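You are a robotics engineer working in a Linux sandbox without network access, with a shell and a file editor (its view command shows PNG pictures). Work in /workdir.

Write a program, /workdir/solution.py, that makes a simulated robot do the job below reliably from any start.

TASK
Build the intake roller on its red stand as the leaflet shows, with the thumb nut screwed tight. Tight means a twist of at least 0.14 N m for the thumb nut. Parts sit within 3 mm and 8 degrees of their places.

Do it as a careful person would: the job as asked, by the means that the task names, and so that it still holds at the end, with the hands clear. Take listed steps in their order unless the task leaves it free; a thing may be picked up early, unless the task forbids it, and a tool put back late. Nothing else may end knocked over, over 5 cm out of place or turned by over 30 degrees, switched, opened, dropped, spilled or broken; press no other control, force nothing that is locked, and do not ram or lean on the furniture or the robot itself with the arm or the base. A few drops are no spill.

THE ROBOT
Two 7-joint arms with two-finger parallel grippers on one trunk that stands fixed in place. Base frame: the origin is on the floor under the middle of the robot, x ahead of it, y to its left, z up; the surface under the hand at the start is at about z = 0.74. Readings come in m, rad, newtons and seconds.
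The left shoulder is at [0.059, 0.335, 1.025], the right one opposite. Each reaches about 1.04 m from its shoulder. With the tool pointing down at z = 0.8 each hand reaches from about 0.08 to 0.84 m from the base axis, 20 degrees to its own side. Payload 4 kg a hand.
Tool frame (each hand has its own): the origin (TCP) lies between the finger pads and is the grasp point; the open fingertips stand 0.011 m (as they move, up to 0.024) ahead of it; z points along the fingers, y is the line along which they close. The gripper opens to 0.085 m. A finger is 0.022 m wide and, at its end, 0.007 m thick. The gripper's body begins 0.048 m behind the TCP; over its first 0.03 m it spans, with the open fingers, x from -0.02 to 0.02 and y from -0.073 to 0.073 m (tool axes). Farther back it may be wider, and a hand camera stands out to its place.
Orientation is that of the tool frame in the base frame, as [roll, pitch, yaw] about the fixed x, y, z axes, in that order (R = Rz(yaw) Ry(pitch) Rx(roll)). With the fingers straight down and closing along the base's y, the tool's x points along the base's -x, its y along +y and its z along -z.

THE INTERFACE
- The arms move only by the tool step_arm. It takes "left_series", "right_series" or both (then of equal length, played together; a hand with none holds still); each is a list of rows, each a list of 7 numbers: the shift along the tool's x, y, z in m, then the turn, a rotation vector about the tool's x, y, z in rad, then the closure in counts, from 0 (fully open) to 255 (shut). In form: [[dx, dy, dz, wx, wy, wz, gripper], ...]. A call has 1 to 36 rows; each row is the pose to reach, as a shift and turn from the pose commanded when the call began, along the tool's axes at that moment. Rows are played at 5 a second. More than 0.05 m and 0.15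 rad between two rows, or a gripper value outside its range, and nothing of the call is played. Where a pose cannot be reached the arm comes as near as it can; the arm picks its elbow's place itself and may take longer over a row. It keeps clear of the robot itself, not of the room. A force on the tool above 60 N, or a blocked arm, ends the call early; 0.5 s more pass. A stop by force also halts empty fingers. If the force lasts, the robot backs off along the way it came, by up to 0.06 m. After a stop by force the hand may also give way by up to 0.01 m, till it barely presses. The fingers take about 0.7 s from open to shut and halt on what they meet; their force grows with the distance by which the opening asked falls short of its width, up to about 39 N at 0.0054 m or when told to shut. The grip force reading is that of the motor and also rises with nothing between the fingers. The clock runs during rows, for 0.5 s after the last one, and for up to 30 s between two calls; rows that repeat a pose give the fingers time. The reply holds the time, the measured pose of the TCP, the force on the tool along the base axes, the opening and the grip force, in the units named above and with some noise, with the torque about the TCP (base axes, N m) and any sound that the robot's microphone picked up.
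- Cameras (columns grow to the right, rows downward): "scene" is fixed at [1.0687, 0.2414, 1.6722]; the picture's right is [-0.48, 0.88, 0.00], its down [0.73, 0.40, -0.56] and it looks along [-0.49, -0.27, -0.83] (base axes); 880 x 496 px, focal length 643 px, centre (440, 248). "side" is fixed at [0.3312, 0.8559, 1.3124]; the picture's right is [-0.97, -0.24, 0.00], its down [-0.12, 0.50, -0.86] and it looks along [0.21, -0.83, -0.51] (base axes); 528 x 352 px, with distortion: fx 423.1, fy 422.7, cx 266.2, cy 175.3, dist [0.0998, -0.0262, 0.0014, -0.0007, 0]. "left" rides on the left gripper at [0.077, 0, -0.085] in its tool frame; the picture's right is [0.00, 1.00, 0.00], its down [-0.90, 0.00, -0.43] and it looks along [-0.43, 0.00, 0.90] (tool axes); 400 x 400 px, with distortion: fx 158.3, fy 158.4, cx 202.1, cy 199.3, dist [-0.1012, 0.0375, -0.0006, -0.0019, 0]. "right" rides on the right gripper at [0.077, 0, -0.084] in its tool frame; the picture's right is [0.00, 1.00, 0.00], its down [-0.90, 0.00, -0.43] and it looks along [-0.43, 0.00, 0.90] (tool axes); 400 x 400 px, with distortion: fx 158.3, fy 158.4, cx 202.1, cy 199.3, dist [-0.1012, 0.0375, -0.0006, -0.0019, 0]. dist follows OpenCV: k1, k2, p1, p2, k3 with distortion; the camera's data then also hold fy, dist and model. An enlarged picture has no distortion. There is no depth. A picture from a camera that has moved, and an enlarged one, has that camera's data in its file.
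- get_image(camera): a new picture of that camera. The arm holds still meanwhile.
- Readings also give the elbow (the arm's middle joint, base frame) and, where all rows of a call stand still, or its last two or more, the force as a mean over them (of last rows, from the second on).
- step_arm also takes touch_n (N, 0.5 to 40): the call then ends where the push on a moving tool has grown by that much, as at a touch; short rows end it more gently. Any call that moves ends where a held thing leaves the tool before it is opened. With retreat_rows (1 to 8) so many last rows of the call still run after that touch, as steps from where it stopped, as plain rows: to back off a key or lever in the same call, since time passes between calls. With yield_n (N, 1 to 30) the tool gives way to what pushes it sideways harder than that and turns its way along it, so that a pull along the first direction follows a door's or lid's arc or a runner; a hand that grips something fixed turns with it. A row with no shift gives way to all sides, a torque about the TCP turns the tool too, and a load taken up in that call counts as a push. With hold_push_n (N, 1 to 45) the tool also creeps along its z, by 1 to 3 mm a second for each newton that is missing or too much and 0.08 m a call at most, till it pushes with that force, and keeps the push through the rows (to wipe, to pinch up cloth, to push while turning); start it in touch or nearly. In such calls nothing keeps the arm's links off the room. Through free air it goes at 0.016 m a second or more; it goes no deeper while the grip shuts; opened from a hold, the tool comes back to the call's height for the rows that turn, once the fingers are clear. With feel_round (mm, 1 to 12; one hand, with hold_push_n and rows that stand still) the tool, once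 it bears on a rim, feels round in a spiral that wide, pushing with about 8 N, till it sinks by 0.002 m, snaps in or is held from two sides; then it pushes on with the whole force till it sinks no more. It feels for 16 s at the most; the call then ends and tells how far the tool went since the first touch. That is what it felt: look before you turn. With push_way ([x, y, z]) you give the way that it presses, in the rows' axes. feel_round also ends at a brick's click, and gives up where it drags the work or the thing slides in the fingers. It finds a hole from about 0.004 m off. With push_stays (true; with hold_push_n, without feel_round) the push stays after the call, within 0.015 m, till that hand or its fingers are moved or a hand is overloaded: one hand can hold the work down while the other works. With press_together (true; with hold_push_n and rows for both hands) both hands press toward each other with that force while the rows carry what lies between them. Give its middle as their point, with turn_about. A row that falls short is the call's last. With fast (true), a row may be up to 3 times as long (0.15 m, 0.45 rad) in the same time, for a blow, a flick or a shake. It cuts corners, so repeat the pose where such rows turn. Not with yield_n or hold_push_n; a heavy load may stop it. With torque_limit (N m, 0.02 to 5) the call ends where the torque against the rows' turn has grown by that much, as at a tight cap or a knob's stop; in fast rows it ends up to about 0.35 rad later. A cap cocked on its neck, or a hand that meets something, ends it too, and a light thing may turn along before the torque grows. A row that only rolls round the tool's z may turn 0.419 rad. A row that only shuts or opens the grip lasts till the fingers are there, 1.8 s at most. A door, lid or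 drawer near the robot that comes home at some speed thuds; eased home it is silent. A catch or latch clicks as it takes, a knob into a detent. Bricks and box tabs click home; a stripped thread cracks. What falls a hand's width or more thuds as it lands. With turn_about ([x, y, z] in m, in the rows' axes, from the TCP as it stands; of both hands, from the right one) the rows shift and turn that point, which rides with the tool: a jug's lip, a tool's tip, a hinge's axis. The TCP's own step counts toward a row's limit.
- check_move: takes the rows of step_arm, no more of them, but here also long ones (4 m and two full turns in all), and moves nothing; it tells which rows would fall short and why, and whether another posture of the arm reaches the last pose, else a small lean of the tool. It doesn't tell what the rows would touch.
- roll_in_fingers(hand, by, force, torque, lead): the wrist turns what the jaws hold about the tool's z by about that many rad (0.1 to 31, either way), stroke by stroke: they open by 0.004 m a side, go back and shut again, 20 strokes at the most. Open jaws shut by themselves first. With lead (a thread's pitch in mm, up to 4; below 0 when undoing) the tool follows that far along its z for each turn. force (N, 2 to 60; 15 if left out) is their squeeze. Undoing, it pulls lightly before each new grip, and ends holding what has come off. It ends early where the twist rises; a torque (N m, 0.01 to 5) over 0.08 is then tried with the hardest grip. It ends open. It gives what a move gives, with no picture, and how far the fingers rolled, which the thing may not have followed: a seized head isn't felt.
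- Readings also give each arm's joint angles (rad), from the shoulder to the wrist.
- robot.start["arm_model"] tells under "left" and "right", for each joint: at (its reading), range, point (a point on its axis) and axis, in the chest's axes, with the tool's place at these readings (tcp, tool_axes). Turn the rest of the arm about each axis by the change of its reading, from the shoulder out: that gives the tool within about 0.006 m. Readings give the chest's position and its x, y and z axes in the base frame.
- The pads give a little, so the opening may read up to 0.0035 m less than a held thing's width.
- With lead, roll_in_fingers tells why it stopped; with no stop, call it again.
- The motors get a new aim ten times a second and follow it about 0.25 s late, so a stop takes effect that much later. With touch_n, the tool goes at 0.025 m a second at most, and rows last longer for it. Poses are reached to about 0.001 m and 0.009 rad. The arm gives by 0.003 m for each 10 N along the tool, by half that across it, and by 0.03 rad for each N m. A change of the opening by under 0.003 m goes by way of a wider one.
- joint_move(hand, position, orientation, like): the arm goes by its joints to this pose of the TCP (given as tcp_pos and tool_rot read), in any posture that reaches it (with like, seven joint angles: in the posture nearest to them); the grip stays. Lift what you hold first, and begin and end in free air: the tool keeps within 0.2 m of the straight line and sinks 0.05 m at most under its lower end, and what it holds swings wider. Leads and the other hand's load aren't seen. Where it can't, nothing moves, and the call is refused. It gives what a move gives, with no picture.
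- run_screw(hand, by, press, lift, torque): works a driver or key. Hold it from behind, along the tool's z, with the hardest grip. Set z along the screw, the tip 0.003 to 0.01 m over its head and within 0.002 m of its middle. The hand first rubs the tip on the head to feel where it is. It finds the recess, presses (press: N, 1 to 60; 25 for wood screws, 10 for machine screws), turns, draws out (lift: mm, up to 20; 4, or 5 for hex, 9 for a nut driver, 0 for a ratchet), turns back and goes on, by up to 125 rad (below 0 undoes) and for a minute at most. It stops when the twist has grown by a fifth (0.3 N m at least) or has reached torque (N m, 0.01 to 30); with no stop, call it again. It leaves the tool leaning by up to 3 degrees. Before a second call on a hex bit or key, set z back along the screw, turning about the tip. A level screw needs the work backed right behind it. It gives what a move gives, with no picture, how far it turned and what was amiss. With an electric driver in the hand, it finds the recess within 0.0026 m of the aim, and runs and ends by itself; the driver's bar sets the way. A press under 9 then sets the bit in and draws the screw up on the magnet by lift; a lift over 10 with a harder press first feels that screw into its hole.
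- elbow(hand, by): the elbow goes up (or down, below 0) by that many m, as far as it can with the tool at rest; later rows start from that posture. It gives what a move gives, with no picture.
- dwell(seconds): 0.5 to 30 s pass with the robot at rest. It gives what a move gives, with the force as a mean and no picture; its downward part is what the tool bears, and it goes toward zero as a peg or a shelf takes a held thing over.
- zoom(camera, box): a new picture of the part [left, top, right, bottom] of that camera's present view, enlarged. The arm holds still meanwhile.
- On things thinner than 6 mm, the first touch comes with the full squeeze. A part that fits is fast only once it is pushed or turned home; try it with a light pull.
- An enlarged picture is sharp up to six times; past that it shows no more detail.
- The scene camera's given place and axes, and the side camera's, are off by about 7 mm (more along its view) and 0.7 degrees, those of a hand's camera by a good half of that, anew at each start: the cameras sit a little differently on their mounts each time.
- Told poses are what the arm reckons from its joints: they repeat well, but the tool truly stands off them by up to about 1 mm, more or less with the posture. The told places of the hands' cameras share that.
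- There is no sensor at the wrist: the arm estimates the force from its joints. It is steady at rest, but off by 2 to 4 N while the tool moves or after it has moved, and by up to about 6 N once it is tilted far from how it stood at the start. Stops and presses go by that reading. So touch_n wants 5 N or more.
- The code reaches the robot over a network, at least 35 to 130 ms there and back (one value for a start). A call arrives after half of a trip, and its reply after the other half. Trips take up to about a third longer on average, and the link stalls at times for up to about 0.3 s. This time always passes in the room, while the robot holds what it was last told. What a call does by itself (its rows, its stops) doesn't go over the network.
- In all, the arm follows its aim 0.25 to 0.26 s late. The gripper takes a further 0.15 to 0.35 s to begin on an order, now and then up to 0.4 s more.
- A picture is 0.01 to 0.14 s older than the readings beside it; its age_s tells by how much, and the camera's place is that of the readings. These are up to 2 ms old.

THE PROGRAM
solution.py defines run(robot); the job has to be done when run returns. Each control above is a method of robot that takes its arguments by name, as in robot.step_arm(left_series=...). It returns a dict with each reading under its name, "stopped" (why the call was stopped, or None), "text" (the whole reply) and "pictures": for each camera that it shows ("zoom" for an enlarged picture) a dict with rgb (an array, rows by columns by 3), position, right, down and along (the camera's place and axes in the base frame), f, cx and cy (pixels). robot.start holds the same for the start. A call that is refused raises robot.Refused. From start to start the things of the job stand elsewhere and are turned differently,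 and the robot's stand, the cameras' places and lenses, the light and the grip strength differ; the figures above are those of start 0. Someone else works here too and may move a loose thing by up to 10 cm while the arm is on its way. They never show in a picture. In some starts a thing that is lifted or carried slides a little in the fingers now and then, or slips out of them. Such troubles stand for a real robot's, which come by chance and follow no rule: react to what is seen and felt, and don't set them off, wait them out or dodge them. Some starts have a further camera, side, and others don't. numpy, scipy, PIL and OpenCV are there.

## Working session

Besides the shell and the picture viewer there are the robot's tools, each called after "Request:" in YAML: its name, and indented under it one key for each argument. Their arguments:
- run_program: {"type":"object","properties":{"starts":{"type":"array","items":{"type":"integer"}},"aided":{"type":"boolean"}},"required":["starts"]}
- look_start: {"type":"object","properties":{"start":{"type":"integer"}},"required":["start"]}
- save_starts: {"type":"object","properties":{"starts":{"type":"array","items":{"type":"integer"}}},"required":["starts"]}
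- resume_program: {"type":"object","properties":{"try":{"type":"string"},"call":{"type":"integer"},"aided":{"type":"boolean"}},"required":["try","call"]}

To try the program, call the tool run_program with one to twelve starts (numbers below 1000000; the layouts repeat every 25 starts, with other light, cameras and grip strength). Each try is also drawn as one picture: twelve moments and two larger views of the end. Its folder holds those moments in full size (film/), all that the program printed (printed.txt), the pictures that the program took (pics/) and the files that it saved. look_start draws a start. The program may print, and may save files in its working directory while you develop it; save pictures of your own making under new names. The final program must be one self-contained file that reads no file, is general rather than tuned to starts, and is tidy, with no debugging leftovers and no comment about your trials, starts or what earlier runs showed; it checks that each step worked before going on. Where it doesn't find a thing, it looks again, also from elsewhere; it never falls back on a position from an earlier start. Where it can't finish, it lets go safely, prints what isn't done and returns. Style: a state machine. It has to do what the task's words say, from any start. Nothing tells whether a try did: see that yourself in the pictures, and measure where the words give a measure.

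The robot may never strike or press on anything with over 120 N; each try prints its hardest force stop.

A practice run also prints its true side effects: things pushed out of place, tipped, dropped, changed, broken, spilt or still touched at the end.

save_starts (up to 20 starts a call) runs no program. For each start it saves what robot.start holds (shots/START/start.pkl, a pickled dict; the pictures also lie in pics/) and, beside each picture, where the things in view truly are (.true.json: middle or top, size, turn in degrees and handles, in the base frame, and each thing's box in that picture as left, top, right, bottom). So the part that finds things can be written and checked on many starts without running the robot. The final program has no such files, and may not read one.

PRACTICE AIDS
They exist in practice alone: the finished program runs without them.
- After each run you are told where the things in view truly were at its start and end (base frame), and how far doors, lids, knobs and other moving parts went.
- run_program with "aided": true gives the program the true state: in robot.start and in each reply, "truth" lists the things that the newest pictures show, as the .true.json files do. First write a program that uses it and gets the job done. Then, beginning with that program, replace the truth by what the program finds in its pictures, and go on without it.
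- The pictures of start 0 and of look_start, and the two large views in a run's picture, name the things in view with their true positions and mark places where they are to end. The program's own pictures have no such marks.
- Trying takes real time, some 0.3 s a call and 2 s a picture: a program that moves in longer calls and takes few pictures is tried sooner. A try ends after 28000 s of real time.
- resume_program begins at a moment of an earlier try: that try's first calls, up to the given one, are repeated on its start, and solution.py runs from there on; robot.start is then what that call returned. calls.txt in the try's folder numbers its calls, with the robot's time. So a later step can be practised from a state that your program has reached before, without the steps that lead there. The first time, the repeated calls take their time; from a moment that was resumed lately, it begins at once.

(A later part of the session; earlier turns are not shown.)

```bash
cd /workdir; cat src/30_view.py src/40_figures.py src/45_fit.py
```

```text
# ---------------------------------------------------------------------------- pictures

TINTS = {"red": (0.72, 0.04), "green": (-0.84, -0.55), "orange": (0.65, -0.75), "yellow": (0.15, -1.09),
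         "blue": (-0.45, 0.68), "maroon": (0.45, -0.02)}       # log(R/G), log(B/G) against grey


def chroma(rgb):
    return np.log(rgb[..., ::2] + 8.0) - np.log(rgb[..., 1:2] + 8.0)


def grey_of(rgb):
    """A camera's colour cast, from a wide picture of the grey table."""
    tints = chroma(rgb[rgb.min(-1) > 60])
    grey = np.median(tints, 0)
    for radius in (0.2, 0.1, 0.05):
        near = np.linalg.norm(tints - grey, axis=1)
        grey = np.median(tints[near <= max(radius, near.min())], 0)
    return grey


def ramp(values, low, high):
    return np.clip((values - low) / (high - low), 0, 1)


def camera_pose(picture):
    axes = np.column_stack([picture["right"], picture["down"], picture["along"]])
    return pose(picture["position"], Rotation.from_matrix(axes).as_matrix())


def sample(image, pixels):
    pixels = np.asarray(pixels, np.float32)
    values = cv2.remap(image, pixels.reshape(len(pixels), -1, 2), None, cv2.INTER_LINEAR,
                       borderMode=cv2.BORDER_REPLICATE)
    return values.reshape(*pixels.shape[:-1], *image.shape[2:])


class View:
    """An enlarged picture from a hand's camera."""

    def __init__(self, picture, arm, subject):
        self.arm, self.tool, self.subject, self.maps = arm, arm.pose, subject, {}
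        self.focal, self.centre = picture["f"], np.array([picture["cx"], picture["cy"]]) - 0.5
        self.rgb = cv2.GaussianBlur(picture["rgb"].astype(np.float32), (0, 0), 0.8)
        self.tone = np.sqrt(self.rgb + 4) / 8
        self.size = np.array(self.rgb.shape[1::-1])

    @property
    def pose(self):
        return self.tool @ self.arm.camera

    @property
    def eye(self):
        return self.pose[:3, 3]

    def likeness(self, colour):
        """From 0 to 1, for each pixel: how much it looks like a colour."""
        if colour not in self.maps:
            tints = chroma(self.rgb) - self.arm.grey
            depth = np.linalg.norm(tints, axis=-1)
            if colour in TINTS:
                share = tints @ TINTS[colour] / np.linalg.norm(TINTS[colour])
                like = (ramp(share / np.linalg.norm(TINTS[colour]), 0.45, 0.65)
                        * ramp(share / (depth + 1e-6), np.cos(20 * DEG), np.cos(13 * DEG)))
            else:
                small = cv2.resize(self.rgb.mean(-1), None, fx=0.25, fy=0.25, interpolation=cv2.INTER_AREA)
                window = int(np.clip(0.009 * self.scale(self.subject), 2, 49)) * 2 + 1
                around = cv2.resize(cv2.medianBlur(small.astype(np.uint8), window), tuple(self.size))
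                lighter = np.log(self.rgb.mean(-1) + 8) - np.log(around + 8.0)
                like = ramp(lighter, 0.03, 0.15) if colour == "white" else ramp(-lighter, 0.2, 0.4)
                like = like * ramp(depth, 0.22, 0.12)
            self.maps[colour] = like.astype(np.float32)
        return self.maps[colour]

    def project(self, points):
        local = carry(inverse(self.pose), points)
        return self.centre + self.focal * local[..., :2] / np.maximum(local[..., 2:], 1e-3)

    def shows(self, pixels, border=2):
        return ((pixels > border) & (pixels < self.size - 1 - border)).all(-1)

    def scale(self, point):
        """Pixels per metre at a point."""
        return self.focal / carry(inverse(self.pose), point)[..., 2]

    def on_level(self, pixels, height):
        """Where the rays through pixels meet a level plane."""
        flat = (np.asarray(pixels) - self.centre) / self.focal
        rays = np.concatenate([flat, np.ones_like(flat[..., :1])], -1) @ self.pose[:3, :3].T
        return self.eye + rays * (height - self.eye[2]) / np.minimum(rays[..., 2:], -1e-3)


# ---------------------------------------------------------------------------- how things look

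def ring(radius, height):
    """Edge samples are rows of (point, direction)."""
    points = circle(radius, height, int(np.clip(radius / 0.0003, 16, 60)))
    return np.hstack([points, unit(np.cross(Z, points))])


def stroke(a, b, spacing=0.002):
    count = max(1, round(np.linalg.norm(b - a) / spacing))
    points = a + (np.arange(count)[:, None] + 0.5) / count * (b - a)
    return np.hstack([points, np.tile(unit(b - a), (count, 1))])


def polygon(corners, spacing=0.002):
    return np.vstack([stroke(a, b, spacing) for a, b in zip(corners, np.roll(corners, -1, 0))])


def face(radius, height, way=Z):
    """Surface samples are rows of (point, normal)."""
    return np.hstack([circle(radius, height, 24), np.tile(way, (24, 1))])


def band(radius, height):
    return np.hstack([circle(radius, height, 48), circle(1, 0, 48)])


def repeated(edges, count):
    return np.vstack([(edges.reshape(-1, 3) @ turn(angle * Z)).reshape(-1, 6)
                      for angle in np.arange(count) * 2 * np.pi / count])


def on_both_ends(edges):
    return np.vstack([edges, edges * [1, 1, -1, 1, 1, -1]])


@dataclass
class Figure:
    tubes: list             # (inner radius, outer radius, low, high): what is solid
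    round_edges: np.ndarray
    spun_edges: np.ndarray  # those that move when the thing turns about its axis
    period: float
    colour: str
    painted: np.ndarray     # surface samples that have this colour

    @property
    def grain(self):
        """The size of the detail that a search goes by."""
        return np.clip(self.tubes[0][1] / 32, 0.0004, 0.0008) if self.tubes[0][0] else 0.0008

    def sees(self, points, eye):
        """Which points are not hidden by the thing itself from an eye in its own frame."""
        way, seen = eye - points, np.ones(len(points), bool)
        rise = np.where(abs(way[:, 2]) < 1e-9, 1e-9, way[:, 2])
        nearest = -(points * way)[:, :2].sum(1) / np.maximum((way[:, :2] ** 2).sum(1), 1e-12)
        for inner, outer, low, high in self.tubes:
            ends = np.clip((np.array([[low + SKIN], [high - SKIN]]) - points[:, 2]) / rise, 0, 1)
            first, last = np.sort(ends, 0)
            off_axis = [np.linalg.norm((points + share[:, None] * way)[:, :2], axis=1)
                        for share in (np.clip(nearest, first, last), first, last)]
            seen &= (first == last) | (off_axis[0] > outer - SKIN) | (np.maximum(*off_axis[1:]) < inner + SKIN)
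        return seen

    def edges(self, eye, spun=True):
        pieces = [self.round_edges, self.spun_edges if spun else self.spun_edges[:0]]
        distance, bearing = np.hypot(*eye[:2]), np.arctan2(eye[1], eye[0])
        for _, outer, low, high in self.tubes:
            if distance > 2 * outer and (outer != FLATS / 2 or not spun):
                for side in (-1, 1):
                    foot = circle(outer, 0, 1, bearing + side * np.arccos(outer / distance))[0]
                    pieces.append(stroke(foot + (low + 0.001) * Z, foot + (high - 0.001) * Z,
                                         max(0.002, (high - low) / 30)))
        edges = np.vstack(pieces)
        return edges[self.sees(edges[:, :3], eye)]


def disc_figure(kind, colour, painted, rings, bevel, pattern=()):
    end = kind.height / 2
    rims = [ring(kind.radius, end - bevel), *(ring(radius, end - sunk) for radius, sunk in rings)]
    spun = [polygon(circle(BORE, end, 6)) if kind.hexagonal else np.zeros((0, 6)), *pattern]
    surfaces = [on_both_ends(face(painted, end))] + [band(kind.radius, 0)] * (kind is not BEARING)
    return Figure([(BORE, kind.radius, bevel - end, end - bevel)], on_both_ends(np.vstack(rims)),
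                  on_both_ends(np.vstack(spun)), SIXTH, colour, np.vstack(surfaces))


def wheel_figure(kind, colour):
    window = [(-2.8, 12.1), (2.8, 12.1), (7.6, 19.2), (2.7, 20.7), (-2.7, 20.7), (-7.6, 19.2)]
    window = polygon(np.array([(x, y, 10) for x, y in window]) / 1000, 0.004)
    return disc_figure(kind, colour, 0.0235, [(0.0103, 0)], 0.0008, [repeated(window, 6)])


def nut_figure():
    lobe = [circle(radius, 0, 1, angle * DEG)[0]
            for angle, radius in ((-15, 0.0113), (-4, 0.0129), (4, 0.0129), (15, 0.0113))]
    outline = repeated(np.vstack([stroke(a, b) for a, b in zip(lobe, lobe[1:])]), 12)
    return Figure([(0.0032, 0.0118, -0.004, 0.01), (0.0032, 0.0075, -0.01, -0.004)],
                  np.vstack([ring(0.0032, 0.01), ring(0.0032, -0.01), ring(0.0075, -0.0095)]),
                  np.vstack([outline + [0, 0, height, 0, 0, 0] for height in (-0.004, 0.01)]), 30 * DEG, "yellow",
                  np.vstack([face(0.008, 0.01), band(0.012, 0.003), face(0.01, -0.004, -Z)]))


def shaft_figure():
    corner, tip = circle(FLATS / 3 ** 0.5, 0, 1)[0], 0.0052
    ribs = repeated(stroke(corner - 0.105 * Z, corner + 0.091 * Z, 0.008), 6)
    ends = [polygon(circle(radius, height, 6)) for radius, height in
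            ((corner[0], -0.1055), (tip, -0.11), (corner[0], 0.0915), (tip, SHOULDER))]
    return Figure([(0, FLATS / 2, -0.1055, 0.0915), (0, COLLAR_RADIUS, COLLAR_FOOT, COLLAR_TOP),
                   (0, 0.003, SHOULDER, STUD_TIP), (0, 0.0045, -0.11, SHOULDER)],
                  np.vstack([ring(COLLAR_RADIUS, COLLAR_FOOT + 0.0005), ring(COLLAR_RADIUS, COLLAR_TOP - 0.0005),
                             ring(0.003, STUD_TIP - 0.001)]),
                  np.vstack([ribs, *ends]), SIXTH, "black",
                  np.vstack([band(COLLAR_RADIUS, COLLAR_MIDDLE), face(0.01, COLLAR_TOP)]))


def tip_figure():
    stud = STUD_TIP - SHOULDER
    return Figure([(0, 0.003, 0, stud - 0.0007)], np.vstack([ring(0.0023, stud), ring(0.003, stud - 0.0007), ring(0.003, 0)]),
                  polygon(circle(0.0052, 0, 6), 0.001), SIXTH, "white", face(0.001, stud))


SKIN, BORE = 0.0001, 0.00745
FIGURES = {
    SHAFT: shaft_figure(),
    BEARING: disc_figure(BEARING, "red", 0.0105, [(0.00935, 0), (0.0123, 0)], 0.0007),
    PULLEY: disc_figure(PULLEY, "blue", 0.015, [], 0.0002),
    GREEN: wheel_figure(GREEN, "green"),
    ORANGE: wheel_figure(ORANGE, "orange"),
    SHORT: disc_figure(SHORT, "white", 0.009, [(0.00755, 0.0006)], 0.0005),
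    LONG: disc_figure(LONG, "black", 0.009, [(0.00755, 0.0006)], 0.0005),
    NUT: nut_figure(),
    TIP: tip_figure(),
    HUB: Figure([(BORE, HUB.radius, -0.011, 0)], ring(HUB.radius, 0), polygon(circle(BORE, 0, 6, 30 * DEG)),
                SIXTH, "maroon", face(0.026, -0.011)),
}


# ---------------------------------------------------------------------------- fitting edges

EDGE_CONTRAST = 0.025       # the step in tone, per pixel, that counts as half an edge
CHANCE = 0.3                # the quality of edge that a sample finds in the wrong place


def projected_edges(view, figure, frame, spun=True):
    """A figure's visible edge samples: their points, pixels and unit normals in the picture."""
    edges = figure.edges(carry(inverse(frame), view.eye), spun)
    pixels, ahead = view.project(carry(frame, [edges[:, :3], edges[:, :3] + 1e-4 * edges[:, 3:]]))
    way = (ahead - pixels) / (1e-4 * view.scale(frame[:3, 3]))
    keep = (np.linalg.norm(way, axis=1) > 0.2) & view.shows(pixels)
    return edges[keep, :3], pixels[keep], unit(way[keep, ::-1] * [1, -1])


def edge_strength(view, pixels, normals, offsets):
    """From 0 to 1: how much of an edge, running the right way, lies at offsets along the normals."""
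    line = pixels[:, None] + offsets[:, None] * normals[:, None]
    steps = [np.linalg.norm(sample(view.tone, line + way[:, None]) - sample(view.tone, line - way[:, None]), axis=-1) / 2
             for way in (normals, normals[:, ::-1] * [1, -1])]
    return np.maximum(steps[0] - 0.8 * steps[1], 0)


class Match:
    """Pairs a figure's edge samples with the edges found near them in a view."""

    def __init__(self, view, figure, frame, reach, spun=True):
        self.view = view
        self.points, self.pixels, self.normals = projected_edges(view, figure, frame, spun)
        self.reach = max(reach * view.scale(frame[:3, 3]), 1.5)
        offsets = np.linspace(-1.5, 1.5, 31) * self.reach
        strength = edge_strength(view, self.pixels, self.normals, offsets) if len(self.pixels) else np.zeros((0, 31))
        peaks = (strength > np.roll(strength, 1, 1)) & (strength >= np.roll(strength, -1, 1))
        peaks[:, [0, -1]] = False
        quality = peaks * strength / (strength + EDGE_CONTRAST) * np.exp(-0.5 * (offsets / self.reach) ** 2)
        best = quality.argmax(1)
        self.quality = quality.max(1)
        self.found = self.pixels + offsets[best, None] * self.normals

    def misfit(self, frame):
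        gaps = ((self.view.project(carry(frame, self.points)) - self.found) * self.normals).sum(1)
        return self.quality * gaps / np.sqrt(np.hypot(1, 2 * gaps / self.reach))


def nudged(frame, change):
    """A pose shifted and turned about its own origin, along the base's axes."""
    return pose(frame[:3, 3] + change[:3], turn(change[3:]) @ frame[:3, :3])


def refine(view, figure, frame, prior, reaches, spun=True):
    """The pose that best fits the edges in a view; `prior` gives further misfits of a pose."""
    ray = unit(frame[:3, 3] - view.eye)
    for reach in reaches:
        match = Match(view, figure, frame, reach, spun)

        def misfit(change):
            moved = nudged(frame, change)
            caution = np.r_[change[:3] @ ray * 100, change[3:]] * (reach / 0.0004) ** 3 * 2
            return np.concatenate([match.misfit(moved), prior(moved), caution, change[:3]])

        frame = nudged(frame, least_squares(misfit, np.zeros(6), x_scale=1e-3, method="lm", max_nfev=30).x)
    return frame


def votes(view, frame, pixels):
    """The weight of each edge sample: those that crowd together share one vote."""
    return 1 / (cdist(pixels, pixels) < 0.0015 * view.scale(frame[:3, 3])).sum(1)


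def painted_pixels(view, figure, frame):
    eye, (points, normals) = carry(inverse(frame), view.eye), np.hsplit(figure.painted, 2)
    facing = (unit(eye - points) * normals).sum(1)
    pixels = view.project(carry(frame, points[(facing > 0.6 * facing.max()) & figure.sees(points, eye)]))
    return pixels[view.shows(pixels)]


class Fit:
    """How well a view bears out a figure at a pose: its edges and its colour from 0 to 1, and
    a score that also grows with the length of edge that the pose explains."""

    def __init__(self, view, figure, frame):
        match, painted = Match(view, figure, frame, 0.0004), painted_pixels(view, figure, frame)
        weights = votes(view, frame, match.pixels)
        self.pose = frame
        self.edges = weights @ match.quality / max(weights.sum(), 10)
        self.colour = sample(view.likeness(figure.colour), painted).mean() if len(painted) else 0.0
        self.score = weights @ (match.quality - CHANCE) * (1 + 0.3 * self.colour)


def best_spin(view, figure, frame):
    spins = [frame @ spin(angle) for angle in np.arange(-0.5, 0.5, 1 / 15) * figure.period]
    return max(spins, key=lambda turned: Fit(view, figure, turned).edges)


def search(view, figure, guesses, reach, spun):
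    """Slides each guessed pose across the view by up to `reach`; gives the poses, best first."""
    scale = view.scale(guesses[0][:3, 3])
    shrink = max(1.0, figure.grain * scale)
    span = int(reach * scale / shrink) + 1

    def shrunk(image):
        return cv2.resize(image, None, fx=1 / shrink, fy=1 / shrink, interpolation=cv2.INTER_AREA)

    gradient = np.stack([cv2.Sobel(shrunk(view.tone), -1, *order) / 8 for order in ((1, 0), (0, 1))], -1)
    steps = np.array([np.linalg.norm(gradient @ way[:2], axis=-1) for way in circle(1, 0, 16)[:8]])
    steps = np.maximum(steps - 0.8 * np.roll(steps, 4, 0), 0)
    maps = [*(steps / (steps + 2 * EDGE_CONTRAST)), shrunk(view.likeness(figure.colour))]
    maps = [np.pad(cv2.GaussianBlur(layer.astype(np.float32), (0, 0), 0.7), span + 1) for layer in maps]

    def total_of(pixels, layers, weights):
        total = np.zeros((2 * span + 1, 2 * span + 1), np.float32)
        for (column, row), layer, weight in zip(((pixels + 0.5) / shrink + 1).astype(int), layers, weights):
            total += weight * maps[layer][row:row + 2 * span + 1, column:column + 2 * span + 1]
        return total

    results = []
    for guess in guesses:
        _, pixels, normals = projected_edges(view, figure, guess, spun)
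        ways = np.round(np.arctan2(normals[:, 1], normals[:, 0]) * 8 / np.pi).astype(int) % 8
        weights, painted = votes(view, guess, pixels), painted_pixels(view, figure, guess)
        colour = total_of(painted, itertools.repeat(8), itertools.repeat(1 / max(len(painted), 12)))
        total = (total_of(pixels, ways, weights) - CHANCE / 2 * weights.sum()) * (1 + colour)
        row, column = np.unravel_index(total.argmax(), total.shape)
        middle = view.project(guess[:3, 3]) + shrink * (np.array([column, row]) - span)
        results.append((total.max(), pose(view.on_level(middle, guess[2, 3]), guess[:3, :3])))
    return [frame for _, frame in sorted(results, key=lambda result: -result[0])]


def polish(view, figure, frame, prior, spun):
    frame = refine(view, figure, frame, prior, (2 * figure.grain, figure.grain, figure.grain), spun)
    if len(figure.spun_edges):
        frame = best_spin(view, figure, frame)
    return Fit(view, figure, refine(view, figure, frame, prior, (figure.grain, 0.0004, 0.0004)))


def locate(view, kind, guesses, reach, prior=lambda frame: [], rounds=2):
    """The best fit of a kind of thing within `reach` of the guessed poses."""
    figure, spun, fits = FIGURES[kind], kind in (SHAFT, NUT, TIP), []
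    for _ in range(rounds):
        fits += [polish(view, figure, frame, prior, spun) for frame in search(view, figure, guesses, reach, spun)[:4]]
        best = max(fits, key=lambda fit: fit.score)
        swing, reach = 0.002 / max(kind.radius, kind.height / 2), 0.003
        guesses = [nudged(best.pose, np.r_[0, 0, rise, best.pose[:3, :3] @ way]) for rise in (-0.003, 0, 0.003)
                   for way in (np.zeros(3), *circle(swing / 2, 0, 6), *circle(swing, 0, 6, 30 * DEG))]
    return best


def steadied(view, kind, fit, axis, level, reach=0.004):
    """A fit made again with the thing true to an axis and on a level, where the view allows that."""
    axis = axis * np.sign(axis @ fit.pose[:3, 2])

    def held_true(frame):
        return np.r_[3000 * (frame[:3, 2] - axis), 30000 * (frame[2, 3] - level)]

    guess = pose(view.on_level(view.project(fit.pose[:3, 3]), level), axes_along(axis, fit.pose[:3, 0]))
    steady = locate(view, kind, [guess], reach, held_true, rounds=1)
    return steady if steady.score > 0.85 * fit.score else fit


def upright(frame):
    return 300 * frame[:2, 2]


def sight_hub(view, guess):
    """The hub's pose as one view has it, or None."""
    guesses = [shifted(guess, rise * Z) for rise in np.arange(-4, 5) * 0.0035]
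    fit = locate(view, HUB, guesses, 0.025, upright)
    return twin(HUB, fit.pose, guess) if fit.edges > 0.62 and fit.colour > 0.3 else None


def calibrate(sightings, hub):
    """Sets each camera's mount error so that all (view, hub pose) sightings agree; gives the hub."""
    arms = list({view.arm: None for view, _ in sightings})
    in_camera = [inverse(view.pose) @ seen for view, seen in sightings]

    def placed(change):
        return nudged(hub, np.r_[change[:3], 0, 0, change[3]])

    def misfit(change):
        errors = change[4:].reshape(-1, 6)
        for arm, error in zip(arms, errors):
            arm.mount_error = nudged(np.eye(4), error)
        gaps = []
        for (view, _), seen in zip(sightings, in_camera):
            true = inverse(view.pose) @ placed(change)
            across = (seen[:3, 3] / seen[2, 3] * true[2, 3] - true[:3, 3])[:2] / 0.0004
            along = (seen - true)[2, 3] / (0.04 * true[2, 3] ** 2)
            gaps += [*across, along, (inverse(true) @ seen)[1, 0] / (0.025 * true[2, 3])]
        return np.concatenate([gaps,
                               (errors / np.repeat([0.003, 0.005], 3)).ravel(),
                               [(placed(change)[2, 3] - TABLE_BELOW_HUB - TABLE_GUESS) / 0.0005]])

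    change = least_squares(misfit, np.zeros(4 + 6 * len(arms)), x_scale=1e-3, loss="soft_l1").x
    misfit(change)
    return placed(change)
```

```bash
cd /workdir; cat src/50_world.py src/55_find.py
```

```text
# ---------------------------------------------------------------------------- the bench

def box_distance(points, low, high):
    out = np.maximum(np.array(low) - points, points - np.array(high))
    return np.linalg.norm(np.maximum(out, 0), axis=-1) + np.minimum(out.max(-1), 0)


def rod_distance(points, frame, radius, low, high):
    local = carry(inverse(frame), points)
    flat = np.stack([np.hypot(local[..., 0], local[..., 1]), local[..., 2]], -1)
    return box_distance(flat, (-1, low), (radius, high))


def ball_distance(points, balls):
    return np.min([np.linalg.norm(points - ball[:3], axis=-1) - ball[3] for ball in balls], axis=0)


def part_distance(points, thing):
    kind = thing.kind
    distance = rod_distance(points, thing.pose, kind.radius, -kind.height / 2, kind.height / 2)
    if kind is SHAFT:
        return np.minimum(distance, rod_distance(points, thing.pose, COLLAR_RADIUS, COLLAR_FOOT, COLLAR_TOP))
    return distance


class Bench:
    """What stands where. Board, cradle and leaflet are one set with the stand, and are placed
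    from the stand's hub: x towards the leaflet, z up."""

    def __init__(self, hub, arms):
        self.hub, self.arms = hub, arms
        self.loose = []         # things that lie about
        self.built = []         # things on the stand, from the shaft up

    @property
    def wanted(self):
        return LEAFLET_ORDER[len(self.built):]

    @property
    def shaft(self):
        """The seated shaft's pose."""
        return self.hub @ pose(-COLLAR_FOOT * Z) @ spin(30 * DEG)

    def seat(self, kind):
        """The pose in which the next part comes to rest on the stand."""
        if kind is SHAFT:
            return self.shaft
        stack = COLLAR_TOP + sum(thing.kind.height for thing in self.built[1:])
        return self.shaft @ pose(((SHOULDER + NUT_TRAVEL if kind is NUT else stack) + kind.height / 2) * Z)

    def mouth(self, kind):
        """How far over its seat the next part stands when it begins to enter."""
        rim = self.hub[2, 3] if kind is SHAFT else self.shaft[2, 3] + (STUD_TIP if kind is NUT else SHOULDER)
        return rim - self.seat(kind)[2, 3] + kind.height / 2

    def level(self, point):
        """The height of the surface under a point."""
        local = carry(inverse(self.hub), point)[:2]
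        if np.hypot(*local) < STAND_RADIUS:
            return self.hub[2, 3] - PLATE_BELOW_HUB
        on_board = box_distance(local, *BOARD) < 0.004
        return self.hub[2, 3] - (BOARD_BELOW_HUB if on_board else TABLE_BELOW_HUB)

    def from_ground(self, points):
        local = carry(inverse(self.hub), points)
        board = box_distance(local, (*BOARD[0], -1), (*BOARD[1], -BOARD_BELOW_HUB))
        plate = rod_distance(points, self.hub, STAND_RADIUS, -1, -PLATE_BELOW_HUB)
        return np.min([board, plate, local[..., 2] + TABLE_BELOW_HUB], axis=0)

    def from_tall_things(self, points, arm):
        """Distance from the leaflet, the hub and what is built on it, and the other arm."""
        x, y, z = np.moveaxis(carry(inverse(self.hub), points), -1, 0)
        face = 0.5 * (z + TABLE_BELOW_HUB) - 0.866 * (x - 0.192)
        leaflet = np.max([face, 0.192 - x, abs(y) - 0.213, z - 0.228], axis=0)
        return np.min([leaflet, rod_distance(points, self.hub, HUB.radius, -1, 0),
                       *(part_distance(points, thing) for thing in self.built),
                       *(ball_distance(points, other.bulk) for other in self.arms if other is not arm)], axis=0)

    def from_things(self, points, arm, but=None):
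        local = carry(inverse(self.hub), points)
        local[..., 1] = abs(local[..., 1])
        return np.min([self.from_tall_things(points, arm), box_distance(local, *CRADLE_BLOCK),
                       *(part_distance(points, thing) for thing in self.loose if thing is not but)], axis=0)

    def clearance(self, arm, poses, balls, but=None):
        """For each tool pose: how far the balls are from the ground, and from other things."""
        points = balls[:, :3] @ np.swapaxes(poses[..., :3, :3], -1, -2) + poses[..., None, :3, 3]
        return np.array([self.from_ground(points) - balls[:, 3],
                         self.from_things(points, arm, but) - balls[:, 3]]).min(-1)

    def arm_clearance(self, arm, places):
        """How far the forearm is from the bench and the wrist from the trunk, for joint places."""
        elbow, wrist = places[..., 3, None, :], places[..., 5, None, :]
        forearm = wrist + np.linspace(0, 1, 6)[:, None] * (elbow - wrist)
        room = np.minimum(self.from_ground(forearm), self.from_things(forearm, arm)).min(-1) - 0.06
        return np.minimum(room, wrist[..., 0, 0] - 0.17)


# ---------------------------------------------------------------------------- finding parts

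SCAN_ORDER = (GREEN, ORANGE, PULLEY, NUT, BEARING, SHAFT, LONG, SHORT)      # plainest colours first


def spots(view, colour, radius, level):
    """Places on a level where a roundish patch of a colour shows, the strongest first."""
    size = 0.85 * radius * view.scale(view.subject)
    patches = cv2.GaussianBlur(view.likeness(colour), (0, 0), size)
    xx, xy, yy = (cv2.Sobel(patches, -1, *order) / 4 for order in ((2, 0), (1, 1), (0, 2)))
    bulge = size ** 2 * (-(xx + yy) / 2 - np.hypot((xx - yy) / 2, xy))      # the lesser curvature
    least = 0.02 if colour == "red" else 0.055                              # the red ring is thin
    peaks = (bulge > least) & (bulge == cv2.dilate(bulge, np.ones((2 * int(size) + 1,) * 2, np.uint8)))
    pixels = np.argwhere(peaks)[np.argsort(-bulge[peaks])][:, ::-1]
    return view.on_level(pixels[view.shows(pixels, size)], level)


def is_news(view, bench, place):
    """Whether the line of sight through a place comes down on the table past all that is known."""
    end = view.on_level(view.project(place), bench.hub[2, 3] - TABLE_BELOW_HUB)
    ray = np.linspace(end, view.eye, 120)[:-12]
    x, y, _ = carry(inverse(bench.hub), end)
    gaps = [bench.from_tall_things(ray, view.arm), *(part_distance(ray, thing) for thing in bench.loose),
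            ball_distance(carry(inverse(view.tool), ray), hand_shape(view.arm.width)) - 0.004]
    return -0.37 < x < 0.33 and abs(y) < 0.575 and np.min(gaps) > 0.004


def resting_height(kind, lean):
    return kind.radius * np.sin(lean) + kind.height / 2 * abs(np.cos(lean))


def resting_poses(bench, kind, place):
    """The ways in which a small part may lie at a place."""
    levels = {bench.level(place + step) for step in circle(kind.radius + 0.01, 0, 8)}
    leans = [(0, 1), (14, 6), (26, 10), (38, 12), (90, 18)] if len(levels) > 1 else [(0, 1), (90, 18)]
    poses = []
    for lean, count in leans + ([] if kind.reversible else [(90, -18), (180, 1)]):
        bearings = np.arange(abs(count)) * (np.pi if lean == 90 else 2 * np.pi) / count - np.pi / 18 * (count < 0)
        for bearing, level, twist in itertools.product(bearings, levels, (0, 10, 20) if kind is NUT else (0,)):
            axes = turn(bearing * Z) @ turn(lean * DEG * Y) @ turn((twist * DEG - bearing * (lean != 90)) * Z)
            poses.append(pose((*place[:2], level + resting_height(kind, lean * DEG)), axes))
    return poses


def shaft_poses(view, collar):
    """The ways in which the shaft may lie with its collar at a place: along the strongest lines."""
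    ways = circle(1, 0, 720)
    across = np.cross(Z, ways)
    lines = collar + np.linspace(0.02, 0.17, 20)[:, None, None] * ways
    pixels = view.project(lines + np.linspace(-0.01, 0.01, 21)[:, None, None, None] * across)
    steps = np.diff(sample(view.tone, pixels), axis=0) * view.shows(pixels).all(0)[..., None]
    strength = np.linalg.norm(np.median(steps, axis=1), axis=-1).sum(0)
    return [pose(collar - COLLAR_MIDDLE * ways[i] + rise * Z, axes_along(ways[i], across[i]))
            for i in np.argsort(-strength)[:12] for rise in (-0.004, 0.008)]


def rested(view, bench, kind, fit):
    """A fitted pose, set down on the bench."""
    place, axis = fit.pose[:3, 3], fit.pose[:3, 2]
    if kind is SHAFT:
        frame = steadied(view, kind, fit, unit(axis * [1, 1, 0]), bench.hub[2, 3] - CRADLED_BELOW_HUB).pose
        return pose(frame[:3, 3], axes_along(frame[:3, 2], np.cross(Z, frame[:3, 2])))
    ideal = Z if abs(axis[2]) > 0.5 else unit(axis * [1, 1, 0])
    steady = steadied(view, kind, fit, ideal, bench.level(place) + resting_height(kind, np.arccos(ideal[2])))
    if steady is not fit:
        return steady.pose
    foot = place + kind.radius * unit(axis[2] * axis - Z)
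    gap, ray = bench.level(foot) + resting_height(kind, lean_of(fit.pose)) - place[2], place - view.eye
    return shifted(fit.pose, ray * gap / ray[2] * (abs(gap) < 0.06 * np.linalg.norm(ray)))


def examine(view, bench, kind, guesses, reach):
    """The thing of a kind that lies near the guessed poses, or None."""
    fit = locate(view, kind, guesses, reach)
    found = fit.colour > 0.2 and fit.edges + 0.2 * fit.colour > 0.7
    return Thing(kind, rested(view, bench, kind, fit)) if found else None


def scan(arm, bench, point, half_size):
    """Adds the parts round a point that the bench does not have yet."""
    wide, level = arm.look(point, half_size), bench.hub[2, 3] - 0.02
    for kind in SCAN_ORDER:
        radius = COLLAR_RADIUS if kind is SHAFT else kind.radius
        for place in spots(wide, FIGURES[kind].colour, radius, level) if kind in bench.wanted else ():
            if not is_news(wide, bench, place):
                continue
            if kind is SHAFT:
                view = arm.look(place, 0.2)
                guesses = shaft_poses(view, place)
            else:
                view = arm.look(place, kind.radius + 0.035)
                guesses = resting_poses(bench, kind, place)
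            thing = examine(view, bench, kind, guesses, 0.014)
            bench.loose += [thing] if thing else []


def sight_load(view, holder):
    """The pose of what an arm holds, or None. The pads keep it in the plane between them."""
    kind, tool = holder.load.kind, holder.pose
    expected = tool @ holder.load.pose
    watched = view.arm is not holder

    def between_pads(frame):
        local = inverse(tool) @ frame
        return [5000 * watched * local[1, 3], 500 * local[1, 2]]

    swings = np.arange(-8, 9) * (1.5 if kind is SHAFT else 3) * DEG
    guesses = [tool @ pose(axes=turn(swing * Y)) @ holder.load.pose for swing in swings]
    fit = locate(view, kind, guesses, 0.012, between_pads)
    if not watched:
        fit = steadied(view, kind, fit, expected[:3, 2], expected[2, 3])
    return twin(kind, fit.pose, expected) if fit.edges > 0.5 else None


def sight_shaft(view, bench):
    """The seated shaft's pose, leaning as a view of its tip has it, or None."""
    tip, foot = bench.shaft @ pose(SHOULDER * Z), bench.hub[:3, 3] - 0.01 * Z

    def in_socket(frame):
        local = inverse(tip) @ frame
        return np.r_[30000 * local[2, 3], 3000 * local[:2, 2], 300 * local[1, 0]]

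    fit = locate(view, TIP, [tip], 0.009, in_socket, rounds=1)
    axes = axes_along(unit(fit.pose[:3, 3] - foot), tip[:3, 0])
    return pose(fit.pose[:3, 3], axes) @ pose(-SHOULDER * Z) if fit.edges > 0.58 else None


def sight_on_shaft(view, kind, seat, highest):
    """The pose of a part that is seen on the shaft, up to `highest` over its seat, or None."""
    def on_axis(frame):
        local = inverse(seat) @ frame
        return np.r_[2000 * local[:2, 3], 200 * local[:2, 2]]

    guesses = [seat @ pose(rise * Z) for rise in np.arange(-0.004, highest + 0.008, 0.002)]
    fit = locate(view, kind, guesses, 0.002, on_axis)
    return twin(kind, fit.pose, seat) if fit.edges > 0.5 and fit.colour > 0.2 else None
```

```bash
cd /workdir; cat src/60_plan.py
```

```text
# ---------------------------------------------------------------------------- planning

HEADINGS = np.arange(-180, 180, 15) * DEG
TRAVEL_MARGINS = np.array([0.04, 0.012])        # from the ground, from things
APPROACH, RETREAT = 0.045, 0.06
EYE = np.array([0.077, 0, -0.085])              # about where a hand's camera sits

# For each tilt of the hand against a part's axis: how far the pads' low corner stands past
# that axis, and the cost of such a hold.
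HOLD_TILTS = {0: (-0.011, 1.0), 15: (-0.008, 0.8), 35: (-0.002, 0.5), 54: (0.003, 0.0),
              66: (0.004, 0.5), 78: (0.005, 0.7), 90: (0.0065, 0.7)}


def effort(arm, bench, tours):
    """A cost for each list of poses that the tool goes through from the arm's home: low for easy
    postures, infinite where the arm cannot go."""
    if not len(tours):
        return np.zeros(0)
    paths = [np.concatenate([arm.line(arm.home, stops[0], 14), arm.through([stops[0], *stops], count=3)[2:]])
             for stops in tours]
    joints, slack, places = arm.linkage.follow(arm.home_joints, np.array(paths))
    room = bench.arm_clearance(arm, places[:, 13:]).min(1)
    cost = 4 * np.maximum(0.6 - slack, 0) + 0.15 * np.linalg.norm(joints - arm.home_joints, axis=1)
    return np.where((slack > 0.03) & (room > 0), cost + 15 * np.maximum(0.06 - room, 0), np.inf)


def route(arm, bench, stops):
    """A free way to the first of some poses, such that the arm can go on through the others,
    or None. A way that leaves the arm in the posture it would have from home comes first."""
    def exits(frame):
        back, over = 0.09 * backward(frame), max(bench.hub[2, 3] + 0.27 - frame[2, 3], 0.03) * Z
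        steps = ([], [0.04 * Z], [0.1 * Z], [back], [back + 0.06 * Z], [over], [back / 2 + over],
                 [0.05 * Z, back + over])
        return [[shifted(frame, step) for step in way] for way in steps]

    def length(way):
        return np.linalg.norm(np.diff([stop[:3, 3] for stop in way], axis=0), axis=1).sum() + 0.03 * len(way)

    def is_free(way):
        fine = arm.through(way, shift=0.0125)
        return all((bench.clearance(arm, fine[part::4], balls).min(1) >= margins).all()
                   for part in range(min(4, len(fine))))

    balls = arm.shape
    margins = np.minimum(TRAVEL_MARGINS, bench.clearance(arm, np.array([arm.goal, stops[0]]), balls).min(1) - 0.001)
    planned = arm.linkage.follow(arm.home_joints, arm.through([arm.home, *stops])[None])[0][0]
    second_best = None
    for between in ([], [arm.home]):
        ways = [[arm.goal, *out, *between, *back[::-1], stops[0]] for out in exits(arm.goal) for back in exits(stops[0])]
        for way in itertools.islice(filter(is_free, sorted(ways, key=length)), 8):
            path = arm.through(way)
            joints, slack, places = arm.linkage.follow(arm.joints, arm.through([*way, *stops[1:]])[None])
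            if slack[0] > 0 and bench.arm_clearance(arm, places[0, len(path) // 4:]).min() > -0.01:
                if abs(joints[0] - planned).max() < 1.0:
                    return path
                second_best = path if second_best is None else second_best
    return second_best


def backward(tool):
    """The level direction in which a hand draws back."""
    return unit(np.cross(tool[:3, 1], Z))


def viewpoints(arm, bench, point, distance, tilt, bearing, headings):
    """Tool poses, best first, from which the camera has a free view of a point that lies
    `bearing` off the tool's z, towards the fingers."""
    seen_at = arm.camera[:3, 3] + distance * np.array([-np.sin(bearing), 0, np.cos(bearing)])
    poses = np.array([pose(point - aim(heading, tilt) @ seen_at, aim(heading, tilt)) for heading in headings])
    sight = np.column_stack([np.linspace(arm.camera[:3, 3], seen_at, 12)[:-3], np.full(9, 0.005)])
    cost = effort(arm, bench, poses[:, None]) + 0.5 * np.arange(len(poses))
    cost += 3 * (bench.clearance(arm, poses, sight)[1] < 0)
    cost[(bench.clearance(arm, poses, hand_shape(OPEN_WIDTH)).T < TRAVEL_MARGINS).any(1)] = np.inf
    return [poses[i] for i in np.argsort(cost) if np.isfinite(cost[i])]


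def hold(kind, tilt, lift):
    """The tool's pose in a part's frame, the pads' low corner `lift` over the part's lower end."""
    axes = aim(0, tilt * DEG)
    corner = np.array([HOLD_TILTS[tilt][0], 0, lift - kind.height / 2])
    return pose(corner - axes @ [-PAD_HALF, 0, fingertip(kind.width)], axes)


def holds(kind):
    """The ways to hold a part, as (cost, tool pose in its frame)."""
    if kind is SHAFT:
        return [(cost + more, hold(kind, tilt, lift)) for tilt, cost in ((90, 0), (78, 0.3))
                for lift, more in ((0.079, 0), (0.099, 0.3))]
    best = np.clip(kind.height / 5, 0.002, 0.004)
    lifts = [lift for lift in (best, best + 0.002, best + 0.005, best + 0.01) if lift <= kind.height - 0.005]
    return [(cost + 2 * (lift - best) / (kind.height - lift), hold(kind, tilt, lift))
            for tilt, (_, cost) in HOLD_TILTS.items() for lift in lifts]


def way_in(grasp):
    """The poses by which a hand comes down to a grasp, in the plane of its pads."""
    up = unit(Z - grasp[2, 1] * grasp[:3, 1])
    return [shifted(grasp, share * APPROACH * up) for share in (1, 0.5, 0.25, 0)]


def way_on(bench, kind, tool, part):
    """For a tool that holds a part on its seat: the poses beside the shaft's tip, with the tip in
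    the camera's view past the part, then over the tip, on the seat and drawn back."""
    rise = bench.mouth(kind) + 0.006 + (kind not in (SHAFT, NUT)) * (STUD_TIP - SHOULDER)
    over, back = shifted(tool, rise * part[:3, 2]), backward(tool)
    eye = carry(tool, EYE) - part[:3, 3]
    slope = (eye @ back + kind.radius) / (eye[2] - kind.height / 2)
    stand_off = max(0.04, kind.radius + 0.01 + slope * (kind.height + 0.022))
    beside = shifted(over, 0.012 * Z if kind is SHAFT else stand_off * back)
    return [beside, over, tool, tool @ pose(-RETREAT * Z)]


def release_width(kind):
    return kind.width + 0.012


@dataclass
class Plan:
    arm: Arm
    thing: Thing
    cost: float
    grasp: np.ndarray       # the tool's pose on the bench
    opening: float
    hold: np.ndarray        # the part's pose in the tool frame
    seat: np.ndarray        # the part's pose on the stand


def room_on_shaft(arm, bench, kind, tours):
    """The hand's least clearance on each of some ways on to the shaft."""
    poses = np.concatenate([tours, np.linspace(tours[:, 1], tours[:, 2], 12, axis=1)[:, 1:-1]], 1)
    return np.min([bench.clearance(arm, poses, hand_shape(width)).min((0, 2))
                   for width in (kind.width, release_width(kind))], axis=0)


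def placing_costs(arm, bench, kind, tool_in_part):
    """The cost of bringing a held part on to its seat, for each of the HEADINGS."""
    seat = bench.seat(kind)
    tours = np.array([way_on(bench, kind, seat @ spin(heading) @ tool_in_part, seat) for heading in HEADINGS])
    free = room_on_shaft(arm, bench, kind, tours) > 0.001
    costs = np.full(len(HEADINGS), np.inf)
    costs[free] = effort(arm, bench, tours[free])
    return costs


def grasps(arm, bench, thing, tool_in_part):
    """The free ways to take a thing with a given hold, as (cost, heading, tool pose, opening)."""
    kind, found = thing.kind, []
    for flip, heading in itertools.product([np.eye(4), FLIP][:1 + kind.reversible], HEADINGS):
        grasp = thing.pose @ flip @ spin(heading) @ tool_in_part
        across_corners = abs(np.sin(3 * heading)) if kind is SHAFT else 0
        if grasp[2, 2] < -0.35 and abs(grasp[2, 1]) < 0.65 and grasp[2, 0] > -0.6:
            found.append((abs(grasp[2, 1]) + 3 * across_corners, heading, grasp))
    if not found:
        return []
    ways = np.array([way_in(grasp) for _, _, grasp in found])
    shut = bench.clearance(arm, ways[:, -1], hand_shape(kind.width), thing)
    results = []
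    for gap, gap_cost in ((0.016, 0), (0.008, 0.5)):
        ground, things = np.minimum(shut, bench.clearance(arm, ways, hand_shape(kind.width + gap), thing).min(2))
        extra = gap_cost + 150 * np.maximum(0.008 - things, 0) + 500 * np.maximum(0.002 - ground, 0)
        results += [(cost + more, heading, grasp, kind.width + gap)
                    for (cost, heading, grasp), more, free in zip(found, extra, (ground > 0.0005) & (things > 0.002))
                    if free]
    return results


def plan_move(arm, bench, thing, bias):
    """The cheapest way for an arm to bring a thing on to the stand, or None. `bias` gives a
    further cost of a grasp."""
    kind, best = thing.kind, None
    for hold_cost, tool_in_part in sorted(holds(kind), key=lambda option: option[0]):
        if best and hold_cost > best.cost - 0.3:
            break
        options = grasps(arm, bench, thing, tool_in_part)
        placing = placing_costs(arm, bench, kind, tool_in_part) if options else [np.inf]
        if not np.isfinite(min(placing)):
            continue
        reaching = effort(arm, bench, [way_in(grasp)[::3] for _, _, grasp, _ in options])
        for (cost, heading, grasp, opening), reach in zip(options, reaching):
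            matching = np.where((abs(np.sin(3 * (HEADINGS - heading))) < 0.01) | (not kind.hexagonal), placing, np.inf)
            cost += hold_cost + reach + matching.min() + bias(grasp)
            if cost < (best.cost if best else np.inf):
                best = Plan(arm, thing, cost, grasp, opening, inverse(spin(heading) @ tool_in_part),
                            bench.seat(kind) @ spin(HEADINGS[matching.argmin()] - heading))
    return best


def plan_screwing(arms, bench, nut):
    """The arm and the grasp, as near to straight down as it reaches, for turning the nut."""
    for lean in np.arange(0, 6) * DEG:
        options = []
        for arm in arms:
            outward = unit((nut.place - arm.linkage.points[1]) * [1, 1, 0])
            grip = pose(nut.place, turn(lean * np.cross(outward, Z)))
            tools = [grip @ spin(heading) @ hold(NUT, 0, 0.005) for heading in HEADINGS]
            costs = effort(arm, bench, [[tool @ pose(-0.015 * Z), tool] for tool in tools])
            options += [(cost, arm, tool) for cost, tool in zip(costs, tools) if np.isfinite(cost)]
        if options:
            return min(options, key=lambda option: option[0])[1:]
    raise Trouble("the thumb nut is out of reach")
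```

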